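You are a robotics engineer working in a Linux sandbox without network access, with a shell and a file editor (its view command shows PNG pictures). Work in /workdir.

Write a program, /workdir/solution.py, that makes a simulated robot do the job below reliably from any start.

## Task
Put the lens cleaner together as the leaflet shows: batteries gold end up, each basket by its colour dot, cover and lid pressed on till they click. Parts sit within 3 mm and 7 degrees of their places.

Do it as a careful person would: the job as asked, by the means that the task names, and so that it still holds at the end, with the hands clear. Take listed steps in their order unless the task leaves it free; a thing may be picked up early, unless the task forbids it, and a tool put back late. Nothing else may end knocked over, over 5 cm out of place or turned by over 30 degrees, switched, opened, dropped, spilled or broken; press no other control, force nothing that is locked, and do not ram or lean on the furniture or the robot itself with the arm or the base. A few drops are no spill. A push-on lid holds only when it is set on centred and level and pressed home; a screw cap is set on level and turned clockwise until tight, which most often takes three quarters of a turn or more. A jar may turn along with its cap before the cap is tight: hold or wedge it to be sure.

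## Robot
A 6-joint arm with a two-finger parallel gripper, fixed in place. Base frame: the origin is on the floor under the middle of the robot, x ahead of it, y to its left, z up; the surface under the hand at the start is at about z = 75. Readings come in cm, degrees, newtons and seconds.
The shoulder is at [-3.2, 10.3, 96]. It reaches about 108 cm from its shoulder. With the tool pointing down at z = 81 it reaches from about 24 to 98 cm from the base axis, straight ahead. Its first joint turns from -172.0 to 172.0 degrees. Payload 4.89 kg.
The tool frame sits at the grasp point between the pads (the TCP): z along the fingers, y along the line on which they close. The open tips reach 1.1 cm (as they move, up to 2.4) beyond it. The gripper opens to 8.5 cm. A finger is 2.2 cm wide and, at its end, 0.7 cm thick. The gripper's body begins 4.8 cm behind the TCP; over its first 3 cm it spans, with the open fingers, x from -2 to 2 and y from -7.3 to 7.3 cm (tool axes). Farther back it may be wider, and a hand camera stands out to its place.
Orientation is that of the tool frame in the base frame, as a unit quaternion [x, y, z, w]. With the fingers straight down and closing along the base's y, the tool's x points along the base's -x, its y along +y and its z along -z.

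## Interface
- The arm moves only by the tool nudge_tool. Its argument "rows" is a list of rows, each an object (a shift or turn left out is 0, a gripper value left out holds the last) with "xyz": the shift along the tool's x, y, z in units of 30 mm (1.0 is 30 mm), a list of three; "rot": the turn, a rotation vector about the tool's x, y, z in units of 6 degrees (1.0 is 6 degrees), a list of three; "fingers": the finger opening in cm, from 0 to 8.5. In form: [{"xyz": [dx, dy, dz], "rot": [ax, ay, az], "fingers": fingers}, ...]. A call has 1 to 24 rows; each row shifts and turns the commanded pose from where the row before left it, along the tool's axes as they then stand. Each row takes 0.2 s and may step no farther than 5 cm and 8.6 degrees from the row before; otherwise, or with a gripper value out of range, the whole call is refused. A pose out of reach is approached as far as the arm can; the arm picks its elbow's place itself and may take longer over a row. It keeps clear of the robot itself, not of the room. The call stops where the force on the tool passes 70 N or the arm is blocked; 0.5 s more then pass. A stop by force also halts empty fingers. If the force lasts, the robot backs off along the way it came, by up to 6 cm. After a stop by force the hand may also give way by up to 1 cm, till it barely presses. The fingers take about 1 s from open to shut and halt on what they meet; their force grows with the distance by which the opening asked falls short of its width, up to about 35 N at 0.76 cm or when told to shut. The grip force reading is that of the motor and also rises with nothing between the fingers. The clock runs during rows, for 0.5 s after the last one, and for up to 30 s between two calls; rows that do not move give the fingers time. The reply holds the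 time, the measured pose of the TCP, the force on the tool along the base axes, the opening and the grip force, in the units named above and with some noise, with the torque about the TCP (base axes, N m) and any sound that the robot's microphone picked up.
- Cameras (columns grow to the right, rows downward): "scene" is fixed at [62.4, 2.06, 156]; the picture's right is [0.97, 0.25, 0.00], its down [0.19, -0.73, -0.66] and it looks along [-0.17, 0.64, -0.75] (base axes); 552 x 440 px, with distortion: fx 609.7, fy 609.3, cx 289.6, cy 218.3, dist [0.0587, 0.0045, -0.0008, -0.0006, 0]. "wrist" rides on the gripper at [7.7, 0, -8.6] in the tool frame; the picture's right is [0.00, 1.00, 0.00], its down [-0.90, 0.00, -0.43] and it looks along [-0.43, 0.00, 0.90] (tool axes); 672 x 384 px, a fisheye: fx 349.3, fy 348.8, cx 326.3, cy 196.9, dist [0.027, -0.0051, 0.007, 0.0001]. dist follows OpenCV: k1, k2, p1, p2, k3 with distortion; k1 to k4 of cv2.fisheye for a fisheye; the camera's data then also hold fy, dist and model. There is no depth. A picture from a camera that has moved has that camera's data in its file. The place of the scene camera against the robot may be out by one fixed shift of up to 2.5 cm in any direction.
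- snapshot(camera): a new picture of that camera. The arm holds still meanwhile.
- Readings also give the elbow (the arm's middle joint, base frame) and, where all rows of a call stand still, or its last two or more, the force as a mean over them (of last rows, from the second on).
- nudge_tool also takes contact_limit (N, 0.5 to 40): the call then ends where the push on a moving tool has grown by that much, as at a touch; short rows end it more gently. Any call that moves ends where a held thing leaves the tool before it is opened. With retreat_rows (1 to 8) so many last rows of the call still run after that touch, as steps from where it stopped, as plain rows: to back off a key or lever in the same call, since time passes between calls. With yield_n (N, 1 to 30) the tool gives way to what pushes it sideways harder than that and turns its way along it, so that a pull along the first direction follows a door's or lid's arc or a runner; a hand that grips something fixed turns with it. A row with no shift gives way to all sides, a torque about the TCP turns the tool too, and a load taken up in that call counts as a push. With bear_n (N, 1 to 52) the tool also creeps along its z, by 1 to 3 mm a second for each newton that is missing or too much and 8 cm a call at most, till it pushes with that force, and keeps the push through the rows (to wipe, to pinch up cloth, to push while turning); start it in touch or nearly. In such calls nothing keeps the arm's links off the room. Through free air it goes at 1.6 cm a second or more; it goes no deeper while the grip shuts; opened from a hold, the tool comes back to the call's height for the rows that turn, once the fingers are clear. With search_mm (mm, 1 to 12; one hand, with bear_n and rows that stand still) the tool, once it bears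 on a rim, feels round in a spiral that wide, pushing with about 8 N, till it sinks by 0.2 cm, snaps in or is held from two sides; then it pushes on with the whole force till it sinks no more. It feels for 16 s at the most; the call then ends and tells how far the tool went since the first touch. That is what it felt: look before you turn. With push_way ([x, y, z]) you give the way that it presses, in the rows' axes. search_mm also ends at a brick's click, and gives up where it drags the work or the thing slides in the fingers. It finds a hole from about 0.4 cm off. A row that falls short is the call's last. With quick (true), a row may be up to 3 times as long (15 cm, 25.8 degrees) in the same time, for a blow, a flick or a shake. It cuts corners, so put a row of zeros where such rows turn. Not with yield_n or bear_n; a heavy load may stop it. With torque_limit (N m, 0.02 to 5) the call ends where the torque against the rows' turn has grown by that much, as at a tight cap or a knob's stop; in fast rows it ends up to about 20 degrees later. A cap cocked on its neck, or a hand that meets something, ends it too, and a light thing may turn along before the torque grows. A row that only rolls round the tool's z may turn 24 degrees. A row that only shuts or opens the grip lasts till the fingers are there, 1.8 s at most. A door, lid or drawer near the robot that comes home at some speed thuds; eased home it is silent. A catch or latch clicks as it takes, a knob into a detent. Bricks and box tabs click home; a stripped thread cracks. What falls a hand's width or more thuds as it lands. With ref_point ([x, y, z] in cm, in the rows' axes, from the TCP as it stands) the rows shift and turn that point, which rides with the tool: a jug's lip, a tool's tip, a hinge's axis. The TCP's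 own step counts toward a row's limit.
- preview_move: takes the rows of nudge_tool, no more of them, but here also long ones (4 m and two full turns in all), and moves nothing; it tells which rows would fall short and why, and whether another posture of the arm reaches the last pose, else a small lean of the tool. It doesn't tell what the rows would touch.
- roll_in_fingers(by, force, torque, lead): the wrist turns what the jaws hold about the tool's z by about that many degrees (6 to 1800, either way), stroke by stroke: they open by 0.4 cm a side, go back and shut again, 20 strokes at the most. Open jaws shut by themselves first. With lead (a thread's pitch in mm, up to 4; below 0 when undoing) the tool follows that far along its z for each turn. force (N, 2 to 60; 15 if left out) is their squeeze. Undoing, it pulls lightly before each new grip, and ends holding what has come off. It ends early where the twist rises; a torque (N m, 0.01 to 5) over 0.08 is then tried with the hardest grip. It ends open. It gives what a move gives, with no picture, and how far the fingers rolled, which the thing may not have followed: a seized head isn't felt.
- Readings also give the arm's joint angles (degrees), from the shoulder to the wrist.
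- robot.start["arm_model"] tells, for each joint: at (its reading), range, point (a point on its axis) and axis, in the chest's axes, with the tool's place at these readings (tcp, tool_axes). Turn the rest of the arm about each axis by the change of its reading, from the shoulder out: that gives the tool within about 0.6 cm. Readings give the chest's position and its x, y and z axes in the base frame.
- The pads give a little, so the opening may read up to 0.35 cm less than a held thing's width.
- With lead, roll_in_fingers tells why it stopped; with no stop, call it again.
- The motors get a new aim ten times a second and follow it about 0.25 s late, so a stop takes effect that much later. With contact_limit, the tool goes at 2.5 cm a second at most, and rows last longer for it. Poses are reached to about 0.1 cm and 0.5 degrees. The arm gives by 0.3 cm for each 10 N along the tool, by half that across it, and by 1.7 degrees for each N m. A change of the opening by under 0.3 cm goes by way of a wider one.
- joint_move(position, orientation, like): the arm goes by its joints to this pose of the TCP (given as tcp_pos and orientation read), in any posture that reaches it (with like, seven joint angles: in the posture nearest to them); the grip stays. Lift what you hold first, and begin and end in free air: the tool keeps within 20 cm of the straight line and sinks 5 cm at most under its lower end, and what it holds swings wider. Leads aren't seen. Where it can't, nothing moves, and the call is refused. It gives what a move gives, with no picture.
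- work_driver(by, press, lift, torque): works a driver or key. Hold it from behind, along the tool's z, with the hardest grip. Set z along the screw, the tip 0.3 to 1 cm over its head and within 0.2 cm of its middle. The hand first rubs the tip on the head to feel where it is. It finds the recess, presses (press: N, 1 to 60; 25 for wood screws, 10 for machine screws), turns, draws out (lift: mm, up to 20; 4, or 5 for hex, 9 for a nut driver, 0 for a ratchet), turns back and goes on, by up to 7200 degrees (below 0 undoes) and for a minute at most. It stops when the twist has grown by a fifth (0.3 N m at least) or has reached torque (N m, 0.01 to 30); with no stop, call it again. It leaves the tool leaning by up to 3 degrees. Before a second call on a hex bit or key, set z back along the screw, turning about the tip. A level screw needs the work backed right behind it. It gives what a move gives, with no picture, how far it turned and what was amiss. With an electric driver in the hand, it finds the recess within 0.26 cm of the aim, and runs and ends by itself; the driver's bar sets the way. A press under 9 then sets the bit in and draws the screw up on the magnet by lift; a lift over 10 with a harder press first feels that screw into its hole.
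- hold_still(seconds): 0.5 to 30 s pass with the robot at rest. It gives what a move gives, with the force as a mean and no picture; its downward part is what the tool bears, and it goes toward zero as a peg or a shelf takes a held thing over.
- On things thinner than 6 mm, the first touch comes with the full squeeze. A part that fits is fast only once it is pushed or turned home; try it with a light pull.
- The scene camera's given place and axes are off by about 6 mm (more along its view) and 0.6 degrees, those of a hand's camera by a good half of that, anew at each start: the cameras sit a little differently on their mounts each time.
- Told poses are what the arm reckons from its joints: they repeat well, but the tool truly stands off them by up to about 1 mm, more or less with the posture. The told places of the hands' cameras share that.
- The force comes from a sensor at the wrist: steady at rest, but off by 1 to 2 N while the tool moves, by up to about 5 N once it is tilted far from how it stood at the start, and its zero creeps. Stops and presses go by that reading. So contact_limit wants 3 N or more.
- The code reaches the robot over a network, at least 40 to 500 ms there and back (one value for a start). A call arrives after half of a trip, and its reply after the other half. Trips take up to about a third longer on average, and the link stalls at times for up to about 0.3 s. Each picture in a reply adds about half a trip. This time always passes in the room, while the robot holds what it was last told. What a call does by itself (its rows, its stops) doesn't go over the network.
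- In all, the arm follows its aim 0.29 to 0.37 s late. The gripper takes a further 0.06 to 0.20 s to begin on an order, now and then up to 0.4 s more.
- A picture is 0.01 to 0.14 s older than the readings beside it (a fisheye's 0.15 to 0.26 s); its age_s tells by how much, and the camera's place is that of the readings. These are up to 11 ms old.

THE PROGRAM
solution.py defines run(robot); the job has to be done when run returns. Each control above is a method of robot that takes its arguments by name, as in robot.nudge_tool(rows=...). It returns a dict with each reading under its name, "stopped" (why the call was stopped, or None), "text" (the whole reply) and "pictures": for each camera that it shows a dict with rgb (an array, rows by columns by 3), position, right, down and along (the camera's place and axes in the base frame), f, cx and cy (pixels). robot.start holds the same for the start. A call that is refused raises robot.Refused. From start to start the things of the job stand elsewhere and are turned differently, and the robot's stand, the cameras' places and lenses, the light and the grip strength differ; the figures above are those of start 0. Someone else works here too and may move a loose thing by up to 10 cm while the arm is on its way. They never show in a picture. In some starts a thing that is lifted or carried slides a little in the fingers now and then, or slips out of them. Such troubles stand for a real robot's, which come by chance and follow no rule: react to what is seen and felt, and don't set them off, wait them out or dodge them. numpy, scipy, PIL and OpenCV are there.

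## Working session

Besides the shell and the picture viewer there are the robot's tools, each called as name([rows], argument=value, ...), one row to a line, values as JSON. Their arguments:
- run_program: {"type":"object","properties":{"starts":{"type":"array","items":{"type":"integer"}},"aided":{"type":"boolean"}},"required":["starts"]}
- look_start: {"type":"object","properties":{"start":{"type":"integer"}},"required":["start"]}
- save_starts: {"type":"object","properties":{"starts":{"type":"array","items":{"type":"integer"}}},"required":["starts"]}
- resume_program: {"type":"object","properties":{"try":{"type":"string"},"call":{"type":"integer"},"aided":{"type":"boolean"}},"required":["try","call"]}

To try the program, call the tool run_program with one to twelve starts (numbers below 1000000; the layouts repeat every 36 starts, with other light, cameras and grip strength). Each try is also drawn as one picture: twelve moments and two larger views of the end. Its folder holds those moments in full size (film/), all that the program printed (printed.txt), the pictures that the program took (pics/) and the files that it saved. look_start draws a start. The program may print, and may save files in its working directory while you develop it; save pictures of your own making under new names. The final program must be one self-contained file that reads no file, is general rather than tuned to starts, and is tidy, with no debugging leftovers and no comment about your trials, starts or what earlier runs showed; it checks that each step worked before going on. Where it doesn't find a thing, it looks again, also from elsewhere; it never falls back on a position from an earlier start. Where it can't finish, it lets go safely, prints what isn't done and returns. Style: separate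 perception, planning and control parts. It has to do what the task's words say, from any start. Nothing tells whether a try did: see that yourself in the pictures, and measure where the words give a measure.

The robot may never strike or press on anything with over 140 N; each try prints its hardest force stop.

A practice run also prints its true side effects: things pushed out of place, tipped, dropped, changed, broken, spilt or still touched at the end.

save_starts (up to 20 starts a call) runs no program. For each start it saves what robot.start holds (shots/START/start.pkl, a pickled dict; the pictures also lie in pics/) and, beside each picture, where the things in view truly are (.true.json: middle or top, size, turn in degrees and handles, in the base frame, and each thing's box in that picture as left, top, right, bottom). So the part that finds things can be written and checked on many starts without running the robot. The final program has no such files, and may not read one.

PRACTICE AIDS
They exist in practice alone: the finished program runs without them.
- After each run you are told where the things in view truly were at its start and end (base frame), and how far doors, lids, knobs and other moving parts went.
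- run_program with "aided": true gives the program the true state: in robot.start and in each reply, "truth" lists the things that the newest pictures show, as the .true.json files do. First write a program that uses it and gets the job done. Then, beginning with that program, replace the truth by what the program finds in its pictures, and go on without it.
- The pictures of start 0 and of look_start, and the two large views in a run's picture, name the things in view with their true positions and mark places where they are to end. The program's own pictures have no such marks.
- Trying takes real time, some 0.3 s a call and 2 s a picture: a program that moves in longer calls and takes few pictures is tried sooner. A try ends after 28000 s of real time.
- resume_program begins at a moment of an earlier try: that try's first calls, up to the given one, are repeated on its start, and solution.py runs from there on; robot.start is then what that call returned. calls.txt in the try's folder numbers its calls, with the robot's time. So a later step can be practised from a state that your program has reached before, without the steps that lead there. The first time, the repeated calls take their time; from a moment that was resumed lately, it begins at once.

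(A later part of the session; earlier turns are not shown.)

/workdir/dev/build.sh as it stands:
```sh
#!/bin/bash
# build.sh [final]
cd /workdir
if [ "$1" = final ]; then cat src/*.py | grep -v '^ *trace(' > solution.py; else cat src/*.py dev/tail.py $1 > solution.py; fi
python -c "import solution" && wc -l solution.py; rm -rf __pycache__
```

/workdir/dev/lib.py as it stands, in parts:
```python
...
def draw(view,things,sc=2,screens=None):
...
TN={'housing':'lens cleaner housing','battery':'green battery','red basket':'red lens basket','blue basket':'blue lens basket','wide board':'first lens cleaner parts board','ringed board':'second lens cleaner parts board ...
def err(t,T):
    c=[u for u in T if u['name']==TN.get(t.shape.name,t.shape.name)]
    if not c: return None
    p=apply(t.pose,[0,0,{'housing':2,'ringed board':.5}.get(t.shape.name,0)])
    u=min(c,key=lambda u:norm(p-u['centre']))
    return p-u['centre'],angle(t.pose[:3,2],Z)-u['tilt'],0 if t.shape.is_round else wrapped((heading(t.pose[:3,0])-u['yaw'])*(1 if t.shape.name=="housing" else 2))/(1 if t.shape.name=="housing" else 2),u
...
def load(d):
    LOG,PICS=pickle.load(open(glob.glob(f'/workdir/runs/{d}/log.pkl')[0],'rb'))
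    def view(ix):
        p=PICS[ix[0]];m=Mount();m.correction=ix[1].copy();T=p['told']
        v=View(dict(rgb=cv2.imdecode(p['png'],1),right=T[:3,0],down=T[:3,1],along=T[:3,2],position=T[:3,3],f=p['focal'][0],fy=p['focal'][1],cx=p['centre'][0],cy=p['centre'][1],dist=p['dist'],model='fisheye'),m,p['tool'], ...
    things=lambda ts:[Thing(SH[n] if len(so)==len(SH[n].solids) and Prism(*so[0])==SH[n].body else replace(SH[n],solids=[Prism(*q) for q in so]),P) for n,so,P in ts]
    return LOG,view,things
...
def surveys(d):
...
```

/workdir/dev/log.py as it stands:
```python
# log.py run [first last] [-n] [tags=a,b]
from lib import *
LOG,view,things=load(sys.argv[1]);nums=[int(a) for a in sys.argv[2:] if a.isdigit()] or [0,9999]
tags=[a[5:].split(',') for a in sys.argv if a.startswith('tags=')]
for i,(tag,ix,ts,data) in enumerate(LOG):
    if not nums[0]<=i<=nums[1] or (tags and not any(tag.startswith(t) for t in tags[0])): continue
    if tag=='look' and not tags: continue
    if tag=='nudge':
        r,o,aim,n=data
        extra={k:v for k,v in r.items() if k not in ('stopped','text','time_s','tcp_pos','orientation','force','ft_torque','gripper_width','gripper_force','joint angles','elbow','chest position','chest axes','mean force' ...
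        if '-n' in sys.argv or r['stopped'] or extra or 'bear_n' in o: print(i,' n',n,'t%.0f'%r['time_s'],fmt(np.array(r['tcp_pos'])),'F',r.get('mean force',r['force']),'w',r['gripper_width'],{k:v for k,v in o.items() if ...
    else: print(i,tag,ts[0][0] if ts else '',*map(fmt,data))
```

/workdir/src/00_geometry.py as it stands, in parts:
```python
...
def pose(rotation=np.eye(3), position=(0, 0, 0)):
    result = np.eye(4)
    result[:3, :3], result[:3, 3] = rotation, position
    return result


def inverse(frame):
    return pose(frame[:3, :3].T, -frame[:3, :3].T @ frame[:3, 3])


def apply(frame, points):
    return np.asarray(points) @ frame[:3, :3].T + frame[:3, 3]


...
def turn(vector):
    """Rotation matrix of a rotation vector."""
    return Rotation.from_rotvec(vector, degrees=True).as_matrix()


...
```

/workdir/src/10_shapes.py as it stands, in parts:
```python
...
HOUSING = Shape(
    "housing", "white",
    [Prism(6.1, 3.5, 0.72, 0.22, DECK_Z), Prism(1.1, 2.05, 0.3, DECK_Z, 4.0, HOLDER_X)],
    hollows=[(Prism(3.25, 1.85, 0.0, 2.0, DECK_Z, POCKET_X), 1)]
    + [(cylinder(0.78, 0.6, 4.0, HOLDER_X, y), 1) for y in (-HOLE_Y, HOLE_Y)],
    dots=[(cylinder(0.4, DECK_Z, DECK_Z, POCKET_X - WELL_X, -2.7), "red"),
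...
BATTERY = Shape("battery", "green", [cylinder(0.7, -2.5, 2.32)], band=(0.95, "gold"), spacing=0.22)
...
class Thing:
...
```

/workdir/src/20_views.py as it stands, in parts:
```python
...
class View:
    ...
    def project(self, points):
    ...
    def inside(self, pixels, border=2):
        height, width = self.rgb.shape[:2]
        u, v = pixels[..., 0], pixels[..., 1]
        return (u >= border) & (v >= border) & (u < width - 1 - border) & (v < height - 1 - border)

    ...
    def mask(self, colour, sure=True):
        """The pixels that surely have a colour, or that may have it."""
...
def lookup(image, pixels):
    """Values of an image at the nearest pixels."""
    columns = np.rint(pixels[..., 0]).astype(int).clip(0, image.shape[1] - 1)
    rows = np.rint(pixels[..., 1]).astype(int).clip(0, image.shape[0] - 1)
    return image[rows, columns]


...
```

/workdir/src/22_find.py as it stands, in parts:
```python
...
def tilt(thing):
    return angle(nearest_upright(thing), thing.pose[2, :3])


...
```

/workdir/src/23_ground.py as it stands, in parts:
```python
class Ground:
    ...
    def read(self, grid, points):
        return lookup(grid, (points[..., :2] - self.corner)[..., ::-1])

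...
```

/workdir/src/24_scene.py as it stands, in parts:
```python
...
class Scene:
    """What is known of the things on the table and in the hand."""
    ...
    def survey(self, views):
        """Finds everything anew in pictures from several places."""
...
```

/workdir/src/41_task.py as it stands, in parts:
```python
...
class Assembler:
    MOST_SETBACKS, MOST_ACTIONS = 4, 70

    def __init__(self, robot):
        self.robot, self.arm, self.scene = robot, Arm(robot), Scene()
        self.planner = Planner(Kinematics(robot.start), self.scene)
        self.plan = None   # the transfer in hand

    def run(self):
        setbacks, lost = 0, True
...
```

```bash
cd /workdir; cat > dev/check.py <<'E'
# true place of each part at its 'seated' picture, in the true housing's frame
from lib import *
for d in sys.argv[1:]:
  for f in sorted(glob.glob(f'/workdir/runs/{d}')):
    LOG,view,things=load(f.split('/')[-1]);o=[]
    for i,(tag,ix,ts,data) in enumerate(LOG):
        if tag!='seated': continue
        T=view(ix).truth;t=things(ts)[0];r=err(t,T);h=[u for u in T if u['name']==TN['housing']]
        if not r or not h: o.append(t.shape.colour+'?');continue
        p=apply(inverse(pose(turn(Z*h[0]['yaw']),h[0]['centre'])),r[3]['centre'])
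        o.append('%s(%.1f %.1f %.1f t%d)'%(t.shape.colour[:2],*p,r[3]['tilt']))
    print(f[14:],*o)
E
python dev/check.py '011_*' '010_*'; ls runs/011_start7 runs/011_start7/film; ls runs | tail -30 | tr '\n' ' '
```

```text
011_start11 gr(3.8 -1.0 1.1 t0) gr(3.9 0.9 1.1 t0) sl(3.8 0.0 2.4 t0) mi(-2.1 0.1 1.2 t0) re(-3.6 0.1 1.8 t0) bl(-0.6 0.0 1.8 t0) te(-2.1 0.1 2.7 t0)
011_start12 gr(3.8 -1.0 1.1 t0) gr(3.8 0.9 1.1 t0) sl(3.8 -0.1 2.4 t0) mi(-2.1 -0.0 1.2 t0) re(-3.6 0.0 1.8 t0) bl(-0.6 -0.0 1.8 t0) te(-2.1 0.0 2.7 t0)
011_start13 gr(3.7 0.9 1.1 t0) gr(3.8 -1.0 1.1 t0) sl(3.8 0.0 2.4 t0) mi(-2.0 0.0 1.2 t0) re(-3.5 0.1 1.8 t0) bl(-0.6 0.0 1.8 t0) te(-2.1 0.0 2.7 t0)
011_start16 gr(3.7 1.0 1.1 t0) gr(3.9 -0.9 1.1 t0) sl(3.8 0.0 2.4 t0) mi(-2.1 0.1 1.2 t0) re(-3.5 -0.0 1.8 t0) bl(-0.6 0.0 1.8 t0) te(-2.1 0.1 2.7 t0)
011_start17 gr(3.9 1.0 1.1 t0) gr(3.7 -0.9 1.1 t0) sl(3.8 -0.0 2.4 t0) mi(-2.1 0.1 1.2 t0) re(-3.5 0.0 1.8 t0) bl(-0.6 0.0 1.8 t0) te(-2.2 0.0 2.7 t0)
011_start18 gr(3.7 -1.0 1.1 t0) gr(3.7 0.9 1.1 t0) sl(3.7 -0.1 2.4 t0) mi(-2.1 -0.1 1.2 t0) re(-3.6 -0.0 1.8 t0) bl(-0.7 -0.1 1.8 t0) te(-2.1 -0.1 2.7 t0)
011_start2 gr(3.8 -1.0 1.1 t0) gr(3.8 1.0 1.1 t0) sl(3.9 -0.0 2.4 t0) mi(-2.1 0.0 1.2 t0) re(-3.6 -0.0 1.8 t0) bl(-0.5 0.0 1.8 t0) te(-2.1 0.0 2.7 t0)
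011_start3 gr(3.8 -0.9 1.1 t0) gr(3.8 1.0 1.1 t0) sl(3.7 0.0 2.4 t0) mi(-2.2 0.0 1.2 t0) re(-3.6 0.0 1.8 t0) bl(-0.6 -0.1 1.8 t0) te(-2.1 -0.0 2.7 t0)
011_start5 gr(3.9 0.9 1.1 t0) gr(3.9 -1.0 1.1 t0) sl(3.8 0.0 2.4 t0) mi(-2.1 -0.1 1.2 t0) re(-3.6 -0.1 1.8 t0) bl(-0.6 -0.0 1.8 t0) te(-2.2 0.0 2.7 t0)
011_start7 gr(3.8 0.9 1.1 t0) gr(3.8 -1.0 1.1 t0) sl(3.8 -0.1 2.4 t0) mi(-2.0 -0.1 1.2 t0) re(-3.5 -0.1 1.8 t0) bl(-0.6 -0.1 1.8 t0) bl(-0.6 -0.1 1.8 t0) te(-2.2 -0.1 2.7 t0)
011_start8 gr(3.8 0.9 1.1 t0) gr(3.8 -0.9 1.1 t0) sl(3.8 -0.1 2.4 t0) mi(-2.1 0.0 1.2 t0) re(-3.5 -0.2 1.8 t0) bl(-0.5 -0.1 1.8 t0) te(-2.1 -0.1 2.7 t0)
011_start9 gr(3.9 1.0 1.1 t0) gr(3.9 -1.0 1.1 t0) sl(3.8 -0.1 2.4 t0) mi(-2.1 0.0 1.2 t0) re(-3.6 -0.0 1.8 t0) bl(-0.5 0.1 1.8 t0) te(-2.1 0.0 2.7 t0)
010_start14 gr(3.9 -0.9 1.1 t0) gr(3.8 0.9 1.1 t0) sl(3.8 0.1 2.4 t0) mi(-2.1 0.1 1.2 t0) re(-3.6 0.0 1.8 t0) bl(-0.6 0.1 1.8 t0) te(-2.1 -0.0 2.7 t0)
010_start15 gr(3.8 -0.9 1.1 t0) gr(3.8 1.0 1.1 t0) sl(3.8 0.0 2.4 t0) mi(-2.0 -0.0 1.2 t0) bl(-0.5 0.1 1.8 t0) re(-3.6 0.1 1.8 t0) te(-2.1 0.0 2.7 t0)
010_start21 gr(3.8 0.9 1.1 t0) gr(3.8 -0.9 1.1 t0) sl(3.8 0.0 2.4 t0) mi(-2.1 -0.0 1.2 t0) bl(-0.6 0.0 1.8 t0) re(-3.5 0.2 1.8 t0) te(-2.1 -0.0 2.9 t0) te(-2.1 -0.0 2.7 t0)
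010_start23 gr(3.9 -0.9 1.1 t0) gr(3.8 1.0 1.1 t0) sl(3.7 -0.0 2.4 t0) mi(-2.1 0.0 1.2 t0) re(-3.5 0.1 1.8 t0) bl(-0.6 -0.0 1.8 t0) te(-2.1 0.1 2.9 t0) te(-2.1 0.1 2.7 t0)
010_start25 gr(3.7 -0.9 1.1 t0) gr(3.8 1.0 1.1 t0) sl(3.8 0.1 2.4 t0) mi(-2.1 -0.1 1.2 t0) re(-3.6 -0.1 1.8 t0) bl(-0.6 -0.0 1.8 t0) te(-2.1 -0.1 2.7 t0)
010_start27 gr(3.7 -1.0 1.1 t0) gr(3.8 0.9 1.1 t0) sl(3.8 0.0 2.4 t0) mi(-2.1 0.0 1.2 t0) bl(-0.5 -0.0 1.8 t0) re(-3.5 -0.1 1.8 t0) te(-2.1 0.0 2.7 t0)
010_start28 gr(3.8 0.9 1.1 t0) gr(3.8 -1.0 1.1 t0) sl(3.8 -0.0 2.4 t0) mi(-2.1 -0.0 1.2 t0) bl(-0.6 0.0 1.8 t0) re(-3.6 -0.0 1.8 t0) te(-2.1 -0.0 2.7 t0)
010_start31 gr(3.7 1.0 1.1 t0) gr(3.8 -0.9 1.1 t0) sl(3.8 0.0 2.4 t0) mi(-2.1 -0.1 1.2 t0) re(-3.6 -0.1 1.8 t0) bl(-0.6 -0.0 1.8 t0) te(-2.1 0.0 2.7 t0)
runs/011_start7:
calls.txt
film
film.png
log.pkl
pics
printed.txt
solution.py

runs/011_start7/film:
00_0s.png
01_27s.png
02_47s.png
03_65s.png
04_85s.png
05_104s.png
06_124s.png
07_149s.png
08_184s.png
09_219s.png
10_262s.png
11_310s.png
006_start7 007_start33 008_start0 008_start1 008_start14 008_start6 009_start10 009_start14 009_start4 009_start6 010_start14 010_start15 010_start21 010_start23 010_start25 010_start27 010_start28 010_start31 011_start11 011_start12 011_start13 011_start16 011_start17 011_start18 011_start2 011_start3 011_start5 011_start7 011_start8 011_start9 
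```

```bash
cd /workdir; cat > dev/dots.py <<'E'
from lib import *
for d in sys.argv[1:]:
  for f in sorted(glob.glob(f'/workdir/runs/{d}')):
    i,W,T,c=next(surveys(f.split('/')[-1]));h=T[0]
    p=apply(h.pose,[dot.middle for dot,_ in HOUSING.dots])
    r=sum(np.array([lookup(v.mask(c),v.project(p)) for c in ('red','blue')])*v.inside(v.project(p))*1 for v in W)
    print(f[23:],r.ravel(),end='; ')
E
python dev/dots.py '011_*' '010_*' '009_*'; sed -i 's/MOST_SETBACKS, MOST_ACTIONS = 4, 70/MOST_SETBACKS, MOST_ACTIONS = 6, 70/' src/41_task.py; dev/build.sh
```

```text
11 [5 0 0 6]; 12 [4 0 0 6]; 13 [2 0 0 5]; 16 [0 0 0 3]; 17 [5 0 0 5]; 18 [3 0 0 5]; 2 [1 0 0 6]; 3 [1 0 0 3]; 5 [5 0 0 6]; 7 [1 0 0 4]; 8 [1 0 0 6]; 9 [3 0 0 5]; 14 [5 0 0 4]; 15 [5 0 0 3]; 21 [5 0 0 6]; 23 [3 0 0 6]; 25 [1 0 0 5]; 27 [1 0 0 4]; 28 [6 0 0 6]; 31 [2 0 0 6]; 10 [4 0 0 4]; 14 [5 0 0 5]; 4 [2 0 0 6]; 6 [2 0 0 3]; 1910 solution.py
```

run_program(starts=[19,20,22,24,26,29,30,32,34,35,6], aided=true)

```text
start 19: the program ran to its end; ended at 276 s after 145 calls; force stops 0; side effects: none; picture: runs/012_start19/film.png
truly, at the start (base frame, cm): lens cleaner housing middle [40.1, 51.4, 77.0], turned -120.0 degrees; green battery middle [42.0, 39.4, 77.5], turned -36.0 degrees; green battery middle [68.7, 42.9, 77.5], turned -16.0 degrees; rinsing tank middle [25.8, 71.8, 76.6], turned 23.0 degrees; red lens basket middle [34.0, 68.6, 77.2], turned -139.0 degrees; blue lens basket middle [38.8, 66.2, 77.2], turned -50.0 degrees; battery cover middle [57.1, 50.0, 77.4], turned -65.0 degrees; tank lid middle [43.9, 70.6, 76.6], turned -126.0 degrees; pump head middle [77.9, 43.4, 99.8], slid to -0.0 (shut 0.0, open 1.3); screw pump middle [78.1, 43.3, 86.5],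 turned -38.0 degrees; second lens cleaner parts board middle [56.8, 44.5, 75.9], turned -44.0 degrees; lens solution bottle middle [78.1, 43.3, 85.6], turned -38.0 degrees
truly, at the end (base frame, cm): lens cleaner housing middle [40.1, 51.4, 77.0], turned -120.0 degrees; rinsing tank middle [41.2, 53.2, 78.2], turned 60.0 degrees; battery cover middle [38.2, 48.0, 79.4], turned -119.0 degrees; tank lid middle [41.2, 53.2, 79.7], turned -120.0 degrees; first lens cleaner parts board middle [36.5, 68.8, 75.4], turned -50.0 degrees; second lens cleaner parts board middle [56.8, 44.5, 75.9], turned -44.0 degrees; lens cleaner leaflet middle [57.7, 83.3, 88.3], turned -46.0 degrees; pump head middle [77.9, 43.4, 99.8], slid to -0.0 (shut 0.0, open 1.3); screw pump middle [78.1, 43.3, 86.5], turned -38.0 degrees; funnel middle [33.3, 86.9, 78.1], turned -5.0 degrees; lens solution bottle middle [78.1, 43.3, 85.6], turned -38.0 degrees; blue flip lid middle [80.1, 65.4, 83.7], turned to -0.0 degrees (shut 0.0, open 150.0); bottle cap middle [80.2, 65.4, 82.4], turned -35.0 degrees; blue-capped travel bottle middle [80.2, 65.4, 79.0], turned -35.0 degrees
truly, parts that move: pump head slides from 0 (shut) to 13 (open) mm: -0 at the start, -0 to -0 on the way, -0 at the end; pink flip lid turns from 0 (shut) to 150 (open) degrees: -0 at the start, -0 to -0 on the way, -0 at the end; blue flip lid turns from 0 (shut) to 150 (open) degrees: -0 at the start, -0 to -0 on the way, -0 at the end; blue flip lid turns from 0 (shut) to 150 (open) degrees: -0 at the start, -0 to -0 on the way, -0 at the end; blue flip lid turns from 0 (shut) to 150 (open) degrees: -0 at the start, -0 to -0 on the way, -0 at the end; top desk drawer slides from 0 (shut) to 390 (open) mm: 0 at the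 start, 0 to 0 on the way, 0 at the end; middle desk drawer slides from 0 (shut) to 390 (open) mm: 0 at the start, 0 to 0 on the way, 0 at the end
Setback: the fingers did not get a proper hold of the rinsing tank.
The lens cleaner is put together.

start 20: the program ran to its end; ended at 291 s after 152 calls; force stops 0; side effects: none; picture: runs/012_start20/film.png
truly, at the start (base frame, cm): lens cleaner housing middle [64.8, 46.2, 77.0], turned 25.0 degrees; green battery middle [71.6, 63.9, 77.5], turned 37.0 degrees; green battery middle [92.2, 28.8, 77.5], turned 152.0 degrees; rinsing tank middle [48.4, 66.3, 76.7], turned -10.0 degrees; red lens basket middle [51.1, 52.8, 76.4], turned 31.0 degrees; blue lens basket middle [65.0, 59.9, 77.2], turned -41.0 degrees; battery cover middle [91.7, 52.2, 77.1], turned 104.0 degrees; tank lid middle [63.3, 68.7, 76.6], turned -78.0 degrees
truly, at the end (base frame, cm): lens cleaner housing middle [64.7, 46.1, 77.0], turned 24.0 degrees; rinsing tank middle [62.9, 45.3, 78.2], turned 24.0 degrees; battery cover middle [68.2, 47.7, 79.4], turned -156.0 degrees; tank lid middle [62.9, 45.3, 79.7], turned -155.0 degrees; first lens cleaner parts board middle [60.2, 64.9, 75.4], turned -45.0 degrees; second lens cleaner parts board middle [84.7, 43.4, 75.9], turned -45.0 degrees; pump head middle [102.6, 39.9, 99.8], slid to -0.0 (shut 0.0, open 1.3); screw pump middle [102.8, 39.8, 86.5], turned -38.0 degrees; lens cleaner leaflet middle [82.0, 80.5, 88.3], turned -41.0 degrees; lens solution bottle middle [102.8, 39.8, 85.6], turned -38.0 degrees; funnel middle [58.0, 83.4, 78.1], turned -5.0 degrees
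truly, parts that move: pump head slides from 0 (shut) to 13 (open) mm: -0 at the start, -0 to -0 on the way, -0 at the end; blue flip lid turns from 0 (shut) to 150 (open) degrees: -0 at the start, -0 to -0 on the way, -0 at the end; blue flip lid turns from 0 (shut) to 150 (open) degrees: -0 at the start, -0 to -0 on the way, -0 at the end; blue flip lid turns from 0 (shut) to 150 (open) degrees: -0 at the start, -0 to -0 on the way, -0 at the end; pink flip lid turns from 0 (shut) to 150 (open) degrees: -0 at the start, -0 to -0 on the way, -0 at the end
Setback: the rinsing tank slipped out of the fingers.
The lens cleaner is put together.

start 22: the program ran to its end; ended at 232 s after 117 calls; force stops 0; side effects: none; picture: runs/012_start22/film.png
truly, at the start (base frame, cm): lens cleaner housing middle [48.9, 58.7, 77.0], turned 2.0 degrees; green battery middle [68.9, 37.6, 77.5], turned 149.0 degrees; green battery middle [55.0, 37.5, 77.5], turned -27.0 degrees; rinsing tank middle [39.3, 71.5, 77.0], turned -125.0 degrees; red lens basket middle [30.3, 72.1, 77.2], turned -19.0 degrees; blue lens basket middle [47.9, 71.8, 77.2], turned -27.0 degrees; battery cover middle [66.3, 54.5, 77.4], turned 76.0 degrees; tank lid middle [45.7, 78.5, 76.6], turned -45.0 degrees; pump head middle [81.4, 47.0, 99.8], slid to -0.0 (shut 0.0, open 1.3); screw pump middle [81.6, 46.8, 86.5], turned -38.0 degrees
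truly, at the end (base frame, cm): lens cleaner housing middle [48.9, 58.6, 77.0], turned 2.0 degrees; rinsing tank middle [46.9, 58.5, 78.2], turned -178.0 degrees; battery cover middle [52.7, 58.8, 79.4], turned 2.0 degrees; tank lid middle [46.9, 58.5, 79.7], turned -178.0 degrees; first lens cleaner parts board middle [41.1, 73.9, 75.4], turned -45.0 degrees; second lens cleaner parts board middle [66.5, 50.3, 75.9], turned -45.0 degrees; lens cleaner leaflet middle [64.3, 87.1, 88.3], turned -44.0 degrees; screw pump middle [81.6, 46.8, 86.5], turned -38.0 degrees; lens solution bottle middle [81.6, 46.8, 85.6], turned -38.0 degrees; funnel middle [36.8, 90.5, 78.1], turned -5.0 degrees; blue flip lid middle [83.6, 68.9, 83.7], turned to -0.0 degrees (shut 0.0, open 150.0); bottle cap middle [83.7, 68.9, 82.4], turned -35.0 degrees; blue-capped travel bottle middle [83.7, 68.9, 79.0], turned -35.0 degrees; blue flip lid middle [88.6, 65.2, 83.7], turned to -0.0 degrees (shut 0.0, open 150.0); bottle cap middle [88.6, 65.2, 82.4], turned -70.0 degrees
truly, parts that move: pump head slides from 0 (shut) to 13 (open) mm: -0 at the start, -0 to -0 on the way, -0 at the end; pink flip lid turns from 0 (shut) to 150 (open) degrees: -0 at the start, -0 to -0 on the way, -0 at the end; blue flip lid turns from 0 (shut) to 150 (open) degrees: -0 at the start, -0 to -0 on the way, -0 at the end; blue flip lid turns from 0 (shut) to 150 (open) degrees: -0 at the start, -0 to -0 on the way, -0 at the end; blue flip lid turns from 0 (shut) to 150 (open) degrees: -0 at the start, -0 to -0 on the way, -0 at the end; top desk drawer slides from 0 (shut) to 390 (open) mm: 0 at the start, 0 to 0 on the way, 0 at the end; middle desk drawer slides from 0 (shut) to 390 (open) mm: 0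 at the start, 0 to 0 on the way, 0 at the end
The lens cleaner is put together.

start 24: the program ran to its end; ended at 289 s after 145 calls; force stops 0; side effects: none; picture: runs/012_start24/film.png
truly, at the start (base frame, cm): lens cleaner housing middle [51.5, 58.1, 77.0], turned -134.0 degrees; green battery middle [46.5, 45.4, 77.5], turned 112.0 degrees; green battery middle [65.1, 56.3, 78.3], turned 74.0 degrees; rinsing tank middle [42.0, 60.4, 76.2], turned -149.0 degrees; red lens basket middle [30.3, 76.1, 76.4], turned 35.0 degrees; blue lens basket middle [44.7, 67.6, 77.2], turned 132.0 degrees; battery cover middle [57.7, 71.4, 76.6], turned 145.0 degrees; tank lid middle [46.0, 76.6, 76.6], turned -49.0 degrees
truly, at the end (base frame, cm): lens cleaner housing middle [51.5, 58.0, 77.0], turned -134.0 degrees; rinsing tank middle [52.9, 59.6, 78.2], turned -134.0 degrees; battery cover middle [48.8, 55.3, 79.4], turned 46.0 degrees; tank lid middle [52.9, 59.6, 79.7], turned -134.0 degrees; second lens cleaner parts board middle [64.6, 52.1, 75.9], turned -48.0 degrees; first lens cleaner parts board middle [41.0, 72.2, 75.4], turned -49.0 degrees; pump head middle [81.4, 46.9, 99.8], slid to -0.0 (shut 0.0, open 1.3); lens cleaner leaflet middle [65.1, 85.8, 88.3], turned -42.0 degrees; screw pump middle [81.6, 46.8, 86.5], turned -38.0 degrees; lens solution bottle middle [81.6, 46.8, 85.6], turned -38.0 degrees; bottle cap middle [83.7, 68.9, 82.4], turned -35.0 degrees; blue-capped travel bottle middle [83.7, 68.9, 79.0], turned -35.0 degrees; funnel middle [36.8, 90.4, 78.1], turned -5.0 degrees
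truly, parts that move: blue flip lid turns from 0 (shut) to 150 (open) degrees: -0 at the start, -0 to -0 on the way, -0 at the end; pump head slides from 0 (shut) to 13 (open) mm: -0 at the start, -0 to -0 on the way, -0 at the end; pink flip lid turns from 0 (shut) to 150 (open) degrees: -0 at the start, -0 to -0 on the way, -0 at the end; blue flip lid turns from 0 (shut) to 150 (open) degrees: -0 at the start, -0 to -0 on the way, -0 at the end; blue flip lid turns from 0 (shut) to 150 (open) degrees: -0 at the start, -0 to -0 on the way, -0 at the end
The lens cleaner is put together.

start 26: the program ran to its end; ended at 291 s after 150 calls; force stops 0; side effects: none; picture: runs/012_start26/film.png
truly, at the start (base frame, cm): lens cleaner housing middle [54.3, 50.0, 77.0], turned -65.0 degrees; green battery middle [79.2, 30.2, 77.5], turned -83.0 degrees; green battery middle [68.5, 30.9, 77.5], turned -108.0 degrees; rinsing tank middle [33.1, 63.5, 76.2], turned 128.0 degrees; red lens basket middle [39.5, 67.7, 77.2], turned 146.0 degrees; blue lens basket middle [56.1, 65.6, 77.2], turned 78.0 degrees; battery cover middle [66.2, 65.2, 76.6], turned 143.0 degrees; tank lid middle [54.0, 76.0, 76.6], turned -118.0 degrees; second lens cleaner parts board middle [73.8, 47.3, 75.9], turned -46.0 degrees; pump head middle [92.0, 43.4, 99.8], slid to -0.0 (shut 0.0, open 1.3); screw pump middle [92.2, 43.3, 86.5], turned -38.0 degrees
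truly, at the end (base frame, cm): lens cleaner housing middle [53.7, 50.0, 77.0], turned -67.0 degrees; rinsing tank middle [52.9, 51.9, 78.2], turned 113.0 degrees; battery cover middle [55.2, 46.5, 79.4], turned 113.0 degrees; tank lid middle [52.9, 51.9, 79.7], turned -67.0 degrees; first lens cleaner parts board middle [49.6, 68.4, 75.4], turned -45.0 degrees; second lens cleaner parts board middle [73.8, 47.3, 75.9], turned -46.0 degrees; lens cleaner leaflet middle [72.6, 82.7, 88.3], turned -46.0 degrees; pump head middle [92.0, 43.4, 99.8], slid to -0.0 (shut 0.0, open 1.3); screw pump middle [92.2, 43.3, 86.5], turned -38.0 degrees; funnel middle [47.4, 86.9, 78.1], turned -5.0 degrees; lens solution bottle middle [92.2, 43.3, 85.6], turned -38.0 degrees
truly, parts that move: pump head slides from 0 (shut) to 13 (open) mm: -0 at the start, -0 to -0 on the way, -0 at the end; blue flip lid turns from 0 (shut) to 150 (open) degrees: -0 at the start, -0 to -0 on the way, -0 at the end; blue flip lid turns from 0 (shut) to 150 (open) degrees: -0 at the start, -0 to -0 on the way, -0 at the end; blue flip lid turns from 0 (shut) to 150 (open) degrees: -0 at the start, -0 to -0 on the way, -0 at the end; pink flip lid turns from 0 (shut) to 150 (open) degrees: -0 at the start, -0 to -0 on the way, -0 at the end
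Setback: the tank lid slipped out of the fingers.
The lens cleaner is put together.

start 29: the program ran to its end; ended at 293 s after 129 calls; force stops 0; side effects: none; picture: runs/012_start29/film.png
truly, at the start (base frame, cm): lens cleaner housing middle [47.2, 36.3, 77.0], turned 153.0 degrees; green battery middle [67.9, 48.5, 77.5], turned 165.0 degrees; green battery middle [65.8, 53.1, 77.5], turned -60.0 degrees; rinsing tank middle [37.4, 58.8, 77.0], turned -67.0 degrees; red lens basket middle [36.9, 49.3, 76.2], turned -43.0 degrees; blue lens basket middle [51.9, 56.6, 77.2], turned 56.0 degrees; battery cover middle [75.1, 43.5, 77.2], turned 118.0 degrees; tank lid middle [47.7, 66.0, 76.6], turned -67.0 degrees; second lens cleaner parts board middle [68.4, 35.5, 75.9], turned -45.0 degrees; pump head middle [88.5, 32.8, 99.8], slid to -0.0 (shut 0.0, open 1.3); screw pump middle [88.7, 32.7, 86.5], turned -38.0 degrees; lens solution bottle middle [88.7, 32.7, 85.6], turned -38.0 degrees
truly, at the end (base frame, cm): lens cleaner housing middle [47.2, 36.3, 77.0], turned 153.0 degrees; battery cover middle [43.9, 38.1, 79.4], turned 154.0 degrees; tank lid middle [49.2, 35.4, 79.7], turned 153.0 degrees; second lens cleaner parts board middle [68.4, 35.5, 75.9], turned -45.0 degrees; first lens cleaner parts board middle [46.1, 57.8, 75.4], turned -45.0 degrees; pump head middle [88.5, 32.8, 99.8], slid to -0.0 (shut 0.0, open 1.3); screw pump middle [88.7, 32.7, 86.5], turned -38.0 degrees; lens solution bottle middle [88.7, 32.7, 85.6], turned -38.0 degrees
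truly, parts that move: pump head slides from 0 (shut) to 13 (open) mm: -0 at the start, -0 to -0 on the way, -0 at the end; pink flip lid turns from 0 (shut) to 150 (open) degrees: -0 at the start, -0 to -0 on the way, -0 at the end; blue flip lid turns from 0 (shut) to 150 (open) degrees: -0 at the start, -0 to -0 on the way, -0 at the end; blue flip lid turns from 0 (shut) to 150 (open) degrees: -0 at the start, -0 to -0 on the way, -0 at the end; blue flip lid turns from 0 (shut) to 150 (open) degrees: -0 at the start, -0 to -0 on the way, -0 at the end
The lens cleaner is put together.

start 30: the program ran to its end; ended at 284 s after 154 calls; force stops 0; side effects: none; picture: runs/012_start30/film.png
truly, at the start (base frame, cm): lens cleaner housing middle [58.4, 54.0, 77.0], turned 39.0 degrees; green battery middle [67.0, 41.9, 77.5], turned -179.0 degrees; green battery middle [48.0, 58.8, 77.5], turned 108.0 degrees; rinsing tank middle [45.8, 78.4, 76.6], turned 26.0 degrees; red lens basket middle [54.5, 75.2, 77.2], turned 48.0 degrees; blue lens basket middle [44.0, 63.0, 76.4], turned 89.0 degrees; battery cover middle [71.4, 64.1, 76.6], turned -106.0 degrees; tank lid middle [59.0, 78.0, 76.6], turned -45.0 degrees; second lens cleaner parts board middle [77.6, 50.4, 75.9], turned -28.0 degrees
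truly, at the end (base frame, cm): lens cleaner housing middle [58.4, 54.0, 77.0], turned 39.0 degrees; rinsing tank middle [56.8, 52.7, 78.2], turned 39.0 degrees; battery cover middle [61.3, 56.4, 79.4], turned -141.0 degrees; tank lid middle [56.8, 52.7, 79.7], turned 39.0 degrees; first lens cleaner parts board middle [54.3, 73.3, 75.4], turned -45.0 degrees; second lens cleaner parts board middle [77.6, 50.4, 75.9], turned -28.0 degrees; pump head middle [95.6, 46.9, 99.8], slid to -0.0 (shut 0.0, open 1.3); screw pump middle [95.8, 46.8, 86.5], turned -38.0 degrees; lens solution bottle middle [95.8, 46.8, 85.6], turned -38.0 degrees; lens cleaner leaflet middle [75.8, 89.0, 88.3], turned -36.0 degrees; funnel middle [51.0, 90.4, 78.1], turned -5.0 degrees
truly, parts that move: pump head slides from 0 (shut) to 13 (open) mm: -0 at the start, -0 to -0 on the way, -0 at the end; blue flip lid turns from 0 (shut) to 150 (open) degrees: -0 at the start, -0 to -0 on the way, -0 at the end; blue flip lid turns from 0 (shut) to 150 (open) degrees: -0 at the start, -0 to -0 on the way, -0 at the end; blue flip lid turns from 0 (shut) to 150 (open) degrees: -0 at the start, -0 to -0 on the way, -0 at the end; pink flip lid turns from 0 (shut) to 150 (open) degrees: -0 at the start, -0 to -0 on the way, -0 at the end
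Setback: the battery is not in sight.
The lens cleaner is put together.

start 32: the program ran to its end; ended at 303 s after 131 calls; force stops 0; side effects: none; picture: runs/012_start32/film.png
truly, at the start (base frame, cm): lens cleaner housing middle [58.2, 55.1, 77.0], turned 42.0 degrees; green battery middle [63.6, 33.8, 78.3], turned 151.0 degrees; green battery middle [55.7, 34.5, 77.5], turned -151.0 degrees; rinsing tank middle [48.2, 45.5, 76.2], turned -63.0 degrees; red lens basket middle [28.2, 52.3, 76.4], turned -107.0 degrees; blue lens basket middle [38.5, 56.7, 77.2], turned -152.0 degrees; battery cover middle [65.3, 50.8, 77.1], turned 65.0 degrees; tank lid middle [49.0, 60.7, 76.6], turned 91.0 degrees; pump head middle [85.0, 36.4, 99.8], slid to -0.0 (shut 0.0, open 1.3); screw pump middle [85.1, 36.2, 86.5], turned -38.0 degrees; second lens cleaner parts board middle [67.2, 40.9, 75.9], turned -39.0 degrees; lens solution bottle middle [85.1, 36.2, 85.6], turned -38.0 degrees
truly, at the end (base frame, cm): lens cleaner housing middle [58.1, 55.1, 77.0], turned 43.0 degrees; rinsing tank middle [56.6, 53.7, 78.2], turned -137.0 degrees; battery cover middle [60.9, 57.7, 79.4], turned 43.0 degrees; tank lid middle [56.6, 53.7, 79.7], turned 43.0 degrees; lens cleaner leaflet middle [67.4, 74.7, 88.3], turned -44.0 degrees; first lens cleaner parts board middle [43.1, 62.4, 75.4], turned -52.0 degrees; second lens cleaner parts board middle [67.2, 40.9, 75.9], turned -39.0 degrees; pump head middle [85.0, 36.4, 99.8], slid to -0.0 (shut 0.0, open 1.3); screw pump middle [85.1, 36.2, 86.5], turned -38.0 degrees; blue flip lid middle [87.2, 58.3, 83.7], turned to -0.0 degrees (shut 0.0, open 150.0); lens solution bottle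 middle [85.1, 36.2, 85.6], turned -38.0 degrees; funnel middle [40.3, 79.9, 78.1], turned -5.0 degrees; blue-capped travel bottle middle [92.2, 54.6, 79.0], turned -70.0 degrees
truly, parts that move: pump head slides from 0 (shut) to 13 (open) mm: -0 at the start, -0 to -0 on the way, -0 at the end; blue flip lid turns from 0 (shut) to 150 (open) degrees: -0 at the start, -0 to -0 on the way, -0 at the end; blue flip lid turns from 0 (shut) to 150 (open) degrees: -0 at the start, -0 to -0 on the way, -0 at the end; blue flip lid turns from 0 (shut) to 150 (open) degrees: -0 at the start, -0 to -0 on the way, -0 at the end
The lens cleaner is put together.

start 34: the program ran to its end; ended at 272 s after 119 calls; force stops 0; side effects: none; picture: runs/012_start34/film.png
truly, at the start (base frame, cm): lens cleaner housing middle [62.6, 43.7, 77.0], turned -66.0 degrees; green battery middle [53.6, 49.2, 78.3], turned 150.0 degrees; green battery middle [64.9, 31.2, 77.5], turned -88.0 degrees; rinsing tank middle [54.5, 35.2, 76.2], turned 162.0 degrees; red lens basket middle [53.6, 58.4, 77.2], turned 110.0 degrees; blue lens basket middle [49.3, 40.3, 76.4], turned -153.0 degrees; battery cover middle [77.5, 37.1, 77.4], turned 39.0 degrees; tank lid middle [59.5, 64.4, 76.6], turned 164.0 degrees
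truly, at the end (base frame, cm): lens cleaner housing middle [62.6, 43.7, 77.0], turned -66.0 degrees; rinsing tank middle [61.8, 45.7, 78.2], turned -66.0 degrees; battery cover middle [64.2, 40.3, 79.4], turned 115.0 degrees; tank lid middle [61.8, 45.7, 79.7], turned -66.0 degrees; first lens cleaner parts board middle [54.0, 58.7, 75.4], turned -45.0 degrees; second lens cleaner parts board middle [80.0, 35.1, 75.9], turned -42.0 degrees; lens cleaner leaflet middle [79.2, 71.6, 88.3], turned -40.0 degrees; screw pump middle [95.8, 32.7, 86.5], turned -38.0 degrees; funnel middle [51.0, 76.3, 78.1], turned -5.0 degrees; lens solution bottle middle [95.8, 32.7, 85.6], turned -38.0 degrees; blue flip lid middle [97.8, 54.7, 83.7], turned to -0.0 degrees (shut 0.0, open 150.0); bottle cap middle [97.8, 54.8, 82.4], turned -35.0 degrees; blue-capped travel bottle middle [97.8, 54.8, 79.0], turned -35.0 degrees; blue flip lid middle [102.8, 51.0, 83.7], turned to -0.0 degrees (shut 0.0, open 150.0); bottle cap middle [102.8, 51.1, 82.4], turned -70.0 degrees
truly, parts that move: pump head slides from 0 (shut) to 13 (open) mm: -0 at the start, -0 to -0 on the way, -0 at the end; blue flip lid turns from 0 (shut) to 150 (open) degrees: -0 at the start, -0 to -0 on the way, -0 at the end; blue flip lid turns from 0 (shut) to 150 (open) degrees: -0 at the start, -0 to -0 on the way, -0 at the end; blue flip lid turns from 0 (shut) to 150 (open) degrees: -0 at the start, -0 to -0 on the way, -0 at the end; top desk drawer slides from 0 (shut) to 390 (open) mm: 0 at the start, 0 to 0 on the way, 0 at the end; pink flip lid turns from 0 (shut) to 150 (open) degrees: -0 at the start, -0 to -0 on the way, -0 at the end
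The lens cleaner is put together.

start 35: the program ran to its end; ended at 269 s after 143 calls; force stops 0; side effects: none; picture: runs/012_start35/film.png
truly, at the start (base frame, cm): lens cleaner housing middle [53.9, 48.1, 77.0], turned -40.0 degrees; green battery middle [34.8, 47.8, 77.5], turned 6.0 degrees; green battery middle [73.0, 48.2, 77.5], turned 38.0 degrees; rinsing tank middle [50.3, 37.6, 76.2], turned 82.0 degrees; red lens basket middle [35.1, 53.4, 76.7], turned -14.0 degrees; blue lens basket middle [42.1, 54.6, 77.2], turned 110.0 degrees; battery cover middle [61.5, 52.5, 76.6], turned 123.0 degrees; tank lid middle [43.8, 68.1, 76.6], turned 138.0 degrees; first lens cleaner parts board middle [42.6, 61.4, 75.4], turned -45.0 degrees; second lens cleaner parts board middle [64.8, 34.8, 75.9], turned -37.0 degrees
truly, at the end (base frame, cm): lens cleaner housing middle [53.9, 48.1, 77.0], turned -40.0 degrees; rinsing tank middle [52.3, 49.4, 78.2], turned -40.0 degrees; battery cover middle [56.8, 45.7, 79.4], turned 140.0 degrees; tank lid middle [52.3, 49.4, 79.7], turned 140.0 degrees; first lens cleaner parts board middle [42.6, 61.4, 75.4], turned -45.0 degrees; second lens cleaner parts board middle [64.8, 34.8, 75.9], turned -37.0 degrees; lens cleaner leaflet middle [64.9, 76.6, 88.3], turned -45.0 degrees; pump head middle [85.0, 36.3, 99.8], slid to -0.0 (shut 0.0, open 1.3); screw pump middle [85.2, 36.2, 86.5], turned -38.0 degrees; lens solution bottle middle [85.2, 36.2, 85.6], turned -38.0 degrees; blue flip lid middle [87.2, 58.3, 83.7], turned to -0.0 degrees (shut 0.0, open 150.0); bottle cap middle [87.2, 58.3, 82.4], turned -35.0 degrees; blue-capped travel bottle middle [87.2, 58.3, 79.0],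 turned -35.0 degrees; blue flip lid middle [92.2, 54.6, 83.7], turned to -0.0 degrees (shut 0.0, open 150.0); bottle cap middle [92.2, 54.6, 82.4], turned -70.0 degrees; blue-capped travel bottle middle [92.2, 54.6, 79.0], turned -70.0 degrees
truly, parts that move: pump head slides from 0 (shut) to 13 (open) mm: -0 at the start, -0 to -0 on the way, -0 at the end; blue flip lid turns from 0 (shut) to 150 (open) degrees: -0 at the start, -0 to -0 on the way, -0 at the end; blue flip lid turns from 0 (shut) to 150 (open) degrees: -0 at the start, -0 to -0 on the way, -0 at the end; blue flip lid turns from 0 (shut) to 150 (open) degrees: -0 at the start, -0 to -0 on the way, -0 at the end; pink flip lid turns from 0 (shut) to 150 (open) degrees: -0 at the start, -0 to -0 on the way, -0 at the end
Setback: the blue basket is not where it was.
The lens cleaner is put together.

start 6: the program ran to its end; ended at 372 s after 164 calls; force stops 0; side effects: none; picture: runs/012_start6/film.png
truly, at the start (base frame, cm): lens cleaner housing middle [59.3, -11.3, 77.0], turned -64.0 degrees; green battery middle [58.6, -41.5, 75.7], turned 46.0 degrees; green battery middle [65.3, -44.4, 77.5], turned 14.0 degrees; rinsing tank middle [45.1, -15.6, 76.2], turned 14.0 degrees; red lens basket middle [77.1, -1.8, 77.2], turned -90.0 degrees; blue lens basket middle [70.5, -1.9, 77.2], turned -40.0 degrees; battery cover middle [68.8, -21.3, 76.6], turned -62.0 degrees; tank lid middle [84.8, -10.8, 76.6], turned 151.0 degrees; pump head middle [50.5, -49.6, 99.8], slid to -0.0 (shut 0.0, open 1.3); screw pump middle [50.3, -49.8, 86.5], turned -128.0 degrees; lens solution bottle middle [50.3, -49.8, 85.6], turned -128.0 degrees; second lens cleaner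 parts board middle [52.4, -30.2, 75.9], turned -135.0 degrees; blue flip lid middle [68.7, -56.8, 83.7], turned to -0.0 degrees (shut 0.0, open 150.0); bottle cap middle [68.7, -56.8, 82.4], turned -160.0 degrees; blue flip lid middle [72.4, -51.8, 83.7], turned to -0.0 degrees (shut 0.0, open 150.0); bottle cap middle [72.5, -51.9, 82.4], turned -125.0 degrees
truly, at the end (base frame, cm): lens cleaner housing middle [59.2, -11.3, 77.0], turned -64.0 degrees; rinsing tank middle [58.3, -9.4, 78.2], turned -64.0 degrees; battery cover middle [60.9, -14.7, 79.4], turned -64.0 degrees; tank lid middle [58.3, -9.4, 79.7], turned 116.0 degrees; first lens cleaner parts board middle [75.5, -7.2, 75.4], turned -135.0 degrees; second lens cleaner parts board middle [52.4, -30.2, 75.9], turned -135.0 degrees; lens cleaner leaflet middle [92.9, -28.6, 88.3], turned -136.0 degrees; funnel middle [94.0, -5.0, 78.1], turned -95.0 degrees; lens solution bottle middle [50.3, -49.8, 85.6], turned -128.0 degrees
truly, parts that move: pump head slides from 0 (shut) to 13 (open) mm: -0 at the start, -0 to -0 on the way, -0 at the end; blue flip lid turns from 0 (shut) to 150 (open) degrees: -0 at the start, -0 to -0 on the way, -0 at the end; blue flip lid turns from 0 (shut) to 150 (open) degrees: -0 at the start, -0 to -0 on the way, -0 at the end; blue flip lid turns from 0 (shut) to 150 (open) degrees: -0 at the start, -0 to -0 on the way, -0 at the end; pink flip lid turns from 0 (shut) to 150 (open) degrees: -0 at the start, -0 to -0 on the way, -0 at the end
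Setback: the battery slipped out of the fingers.
The lens cleaner is put together.
```

```bash
cd /workdir; python dev/sum.py '012_*'; python dev/dots.py '012_*'; echo; python dev/check.py '012_*' | grep -v "t0).*t0).*t0).*t0).*t0).*t0).*t0)$"; cat dev/slips.py | head -30
```

```text
012_start19 | 17 green 0.1 | 35 green 0.0 | 53 slate held2(0.1 0) 1.2 -0.0 | 81 mint !!86 ld of the rinsing tank | 104 mint 0.0 | 126 red 0.0 | 144 blue -0.0 | 162 teal 0.1
012_start20 | 17 green 0.0 | 35 green 0.1 | 54 slate 1.3 1.3 S(0.24 0.1) | 87 mint STOP92(the held thing left the  z84) !!93 ped out of the fingers | 111 mint held2(0.2 1) -0.1 | 129 blue held1(0.1 0) -0.0 | 147 red -0.0 | 165 teal 0.5 0.2
012_start22 | 17 green -0.1 | 35 green 0.1 | 53 slate 0.1 | 74 mint 0.0 | 92 red -0.0 | 110 blue 0.0 | 128 teal 0.1
012_start24 | 17 green 3.1 0.1 | 42 green -0.0 | 60 slate held2(0.1 0) 1.2 1.2 S(0.17 0.0) | 91 mint 0.7 0.9 S(0.10 0.1) | 119 red 0.8 0.0 | 144 blue 0.0 | 162 teal 0.6 0.2
012_start26 | 17 green -0.1 | 35 green -0.1 | 53 slate 0.1 | 74 mint 0.6 0.6 S(0.57 0.0) | 102 red -0.0 | 120 blue 0.0 | 138 teal !!143 ped out of the fingers STOP144(the held thing left the  z82) | 161 teal 0.5 0.5 S(0.08 0.0)
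012_start29 | 17 green -0.0 | 35 green -0.1 | 53 slate 1.2 0.0 | 81 mint held1(0.6 0) 0.0 | 100 blue 0.0 | 118 red c6 t25/65 0.9 -0.0 | 144 teal 0.1
012_start30 survey13-['battery']-2 survey26-['battery']-2 | 30 green -0.1 !!45 attery is not in sight | 63 green 0.0 | 81 slate 0.0 | 102 mint held2(0.2 1) -0.0 | 120 blue 0.0 | 138 red -0.0 | 156 teal>T c6 t16/16 | 170 teal 0.2
012_start32 | 17 green -0.0 low-seat31:0.54 | 35 green 0.1 low-seat49:0.55 | 53 slate 1.2 1.2 S(0.07 0.0) | 85 mint held2(0.2 1) -0.0 | 103 red 1.0 1.0 S(0.01 0.5) | 131 blue 0.0 | 149 teal 0.1
012_start34 | 17 green 0.0 | 35 green 0.1 | 53 slate 0.1 | 74 mint held2(0.1 1) -0.0 | 93 red 0.0 | 111 blue -0.0 | 130 teal held1(0.4 0) 0.1
012_start35 | 17 green 0.1 | 35 green 0.0 | 53 slate held2(0.1 0) -0.0 | 74 mint 0.1 low-conf91:0.03 !!92 et is not where it was | 110 blue 0.7 held2(0.0 2) 0.1 | 135 red -0.0 | 154 teal held2(0.1 0) 0.5 0.1
012_start6 | 17 green -0.1 | 37 green>T c21 t0/0 STOP42(the held thing left the  z82) !!43 ped out of the fingers | 61 green>T c20 t1/12 | 75 green c11 t25/65 -0.1 | 95 slate 0.4 held1(0.4 0) -0.0 | 123 mint held2(0.2 2) -0.1 | 141 red 0.0 | 159 blue 0.0 | 177 teal 0.5 0.1
19 [3 0 0 3]; 20 [4 0 0 6]; 22 [3 0 0 5]; 24 [5 0 0 6]; 26 [4 0 0 4]; 29 [0 0 0 4]; 30 [4 0 0 6]; 32 [1 0 0 4]; 34 [3 0 0 5]; 35 [3 0 0 5]; 6 [2 0 0 3]; 
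from lib import *
for d in sys.argv[1:]:
  for f in sorted(glob.glob(f'/workdir/runs/{d}')):
    LOG,view,things=load(f.split('/')[-1])
    for i,l in enumerate(LOG):
        if l[0]=='plan': plan=l[3];j=i
        if l[0]=='SETBACK' and 'slipped' in l[3][0]:
            N=[m[3][0] for m in LOG[j:i] if m[0]=='nudge'];r=N[-1]
            nx=[m for m in LOG[i:] if m[0]=='survey'];T=[t for t in things(nx[0][2]) if t.shape.name==plan[0]] if nx else []
            T=sorted(T,key=lambda t:norm(t.position-r['tcp_pos']))[:1]
            print(f[14:],plan[0],'w%.1f t%.0f/%.0f'%tuple(plan[3:6]),'after %.1fs %.0fcm'%(r['time_s']-N[1]['time_s'],norm(np.array(r['tcp_pos'])-N[1]['tcp_pos'])),'lift %.1f'%(r['tcp_pos'][2]-N[1]['tcp_pos'][2]),*['ended %.1f cm off, z %.1f up %.2f'%(norm((t.position-r['tcp_pos'])[:2]),t.position[2],t.pose[2,2]) for t in T])
```

```bash
cd /workdir; python dev/log.py 012_start19 77 110 -n | cut -c1-170 | grep -v "w 8.[45]"; echo; python dev/log.py 012_start26 72 100 | cut -c1-250;  python dev/slips.py '012_*'; cat > dev/t17.py <<'E'
exec(open('/workdir/dev/lib.py').read())
i,W,T,c=next(surveys('012_start30'));sc=Scene()
_id=identify
def identify(votes,shape,poses,known):
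    t,cr=_id(votes,shape,poses,known)
    if shape is BATTERY: print(poses[0][:3,3],t and t.position,t and tilt(t),cr)
    return t,cr
for v in W: v.mount=sc.mount
sc.centre=c;sc.survey(W)
ims=[]
for P in ([67,41.9,77.5],[48,58.8,77.5]):
  t=Thing(BATTERY,pose(position=P));r=[]
  for v in W:
    u=(v.project(t.position)*3).astype(int);im=cv2.copyMakeBorder(draw(v,[t],3),110,110,110,110,0)
    r.append(im[u[1]:u[1]+220,u[0]:u[0]+220] if v.inside(u/3) else np.zeros((220,220,3),np.uint8))
  ims.append(np.hstack(r))
cv2.imwrite('dev/a.png',np.vstack(ims))
E
python dev/t17.py
```

```text
77 seated battery cover [-0.00 -0.00 0.01 -0.0 0.1 0.6] (0.69, 0.74, 0.99, 58)
78  n 11 t125 [25.01 72.77 83.67] F [0.49, 0.49, -0.1] w 5.55   
79 confirm rinsing tank [-0.08 -0.00 -0.02 -0.0 0.0 -0.3] (0.71, 0.73, 0.98, 139)
80  n 3 t127 [25.04 72.70 82.64] F [0.45, 0.55, 0.45] w 5.55   
81 plan  rinsing tank True 0.89 3.60 10.38 0.09
82  n 11 t130 [25.48 72.19 79.21] F [0.52, 0.45, 0.32] w 5.55 {'contact_limit': 6.0}  
83  n 3 t132 [25.47 72.14 79.14] F [0.58, 0.25, 0.11] w 2.55   
84  n 3 t134 [25.47 72.14 79.14] F [0.49, 0.21, 0.07] w 5.55   
85  n 6 t136 [24.93 72.82 83.62] F [0.13, 0.28, 0.05] w 5.55   
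86 SETBACK  the fingers did not get a proper hold of the rinsing tank
87  n 5 t138 [24.92 72.79 89.01] F [0.08, 0.2, 0.5] w 5.55   
100 survey housing [] 2 [46.74 56.71]
101  n 18 t160 [18.48 77.64 83.24] F [0.31, 0.54, 0.33] w 5.64   
102 confirm rinsing tank [-0.09 0.08 -0.02 -0.0 0.1 0.2] (0.69, 0.71, 0.98, 139)
103  n 3 t162 [18.46 77.73 82.23] F [0.37, 0.56, 0.34] w 5.64   
104 plan  rinsing tank True 0.84 3.60 0.13 0.00
105  n 11 t165 [18.41 77.76 78.69] F [0.53, 0.4, 0.56] w 5.64 {'contact_limit': 6.0}  
106  n 3 t167 [18.42 77.77 78.71] F [0.34, 0.37, 0.65] w 3.6   
107 gripped rinsing tank [0.07 -0.02 0.01 0.1 -0.0 0.4] (0.58, 0.6, 0.99, 122)
108  n 5 t169 [18.39 77.76 81.74] F [0.46, 0.39, -0.33] w 3.6   
109  n 18 t174 [41.21 53.17 82.59] F [0.37, 0.25, -0.27] w 3.6   
110 held0 rinsing tank [0.00 0.00 0.00 0.0 -0.0 -0.0] [0.58 0.61 0.66]

72 confirm rinsing tank [-0.03 0.05 -0.01 0.0 0.0 0.4] (0.74, 0.76, 0.98, 139)
74 plan  rinsing tank True 1.26 3.60 0.03 0.28
77 gripped rinsing tank [-0.01 0.00 0.01 0.0 0.2 -0.3] (0.56, 0.58, 0.91, 122)
80 held0 rinsing tank [0.00 0.00 0.00 0.0 0.0 0.0] [0.56 0.62 0.65]
81 confirm housing [0.00 0.12 -0.01 0.2 -0.1 -0.2] (0.73, 0.79, 0.8, 113)
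83  n 10 t131 [53.40 51.96 81.29] F [-0.2, -0.5, -0.7] w 3.6 {'contact_limit': 6.0}  row 6: TOUCH 
84 lowered  [-0.01 -0.07 0.62 -0.1 -0.1 0.1] 0.00
87 held0 rinsing tank [0.00 0.00 0.00 0.0 0.0 0.0] [0.57 0.62 0.66]
88 confirm housing [-0.03 -0.01 -0.01 0.1 -0.0 0.0] (0.74, 0.81, 0.8, 114)
90  n 10 t138 [53.41 51.98 81.30] F [-0.3, -0.7, -0.2] w 3.6 {'contact_limit': 6.0}  row 6: TOUCH 
91 lowered  [0.03 -0.03 0.63 -0.1 -0.1 -0.0] 0.00
92  n 7 t156 [52.83 52.02 80.71] F [0.33, -0.47, 5.27] w 3.6 {'bear_n': 6.0, 'search_mm': 3}  {'the tool went since the first touch': [-0.57, 0.03, -0.01]}
94 searched  [-0.57 0.02 0.04 0.2 -0.2 -1.9]
97 confirm housing [-0.59 0.09 -0.01 0.0 -0.1 -1.9] (0.76, 0.78, 0.94, 177)
98 seated rinsing tank [-0.02 -0.00 0.01 -0.4 -1.1 -0.2] (0.71, 0.74, 0.97, 124)
100 confirm red basket [0.01 -0.04 0.00 0.1 -0.1 0.6] (0.81, 0.85, 0.99, 83)
012_start20 rinsing tank w3.6 t8/0 after 3.9s 11cm lift 4.3 ended 8.3 cm off, z 76.8 up 0.98
012_start26 tank lid w4.1 t0/1 after 1.9s 3cm lift 3.0 ended 0.1 cm off, z 76.6 up 1.00
012_start6 battery w1.4 t0/0 after 4.9s 15cm lift 4.5 ended 10.0 cm off, z 76.2 up -0.23
[66.649 42.265 77.81 ] [67.196 41.978 77.374] 0.5640979096628338 0.8866315234596799
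```

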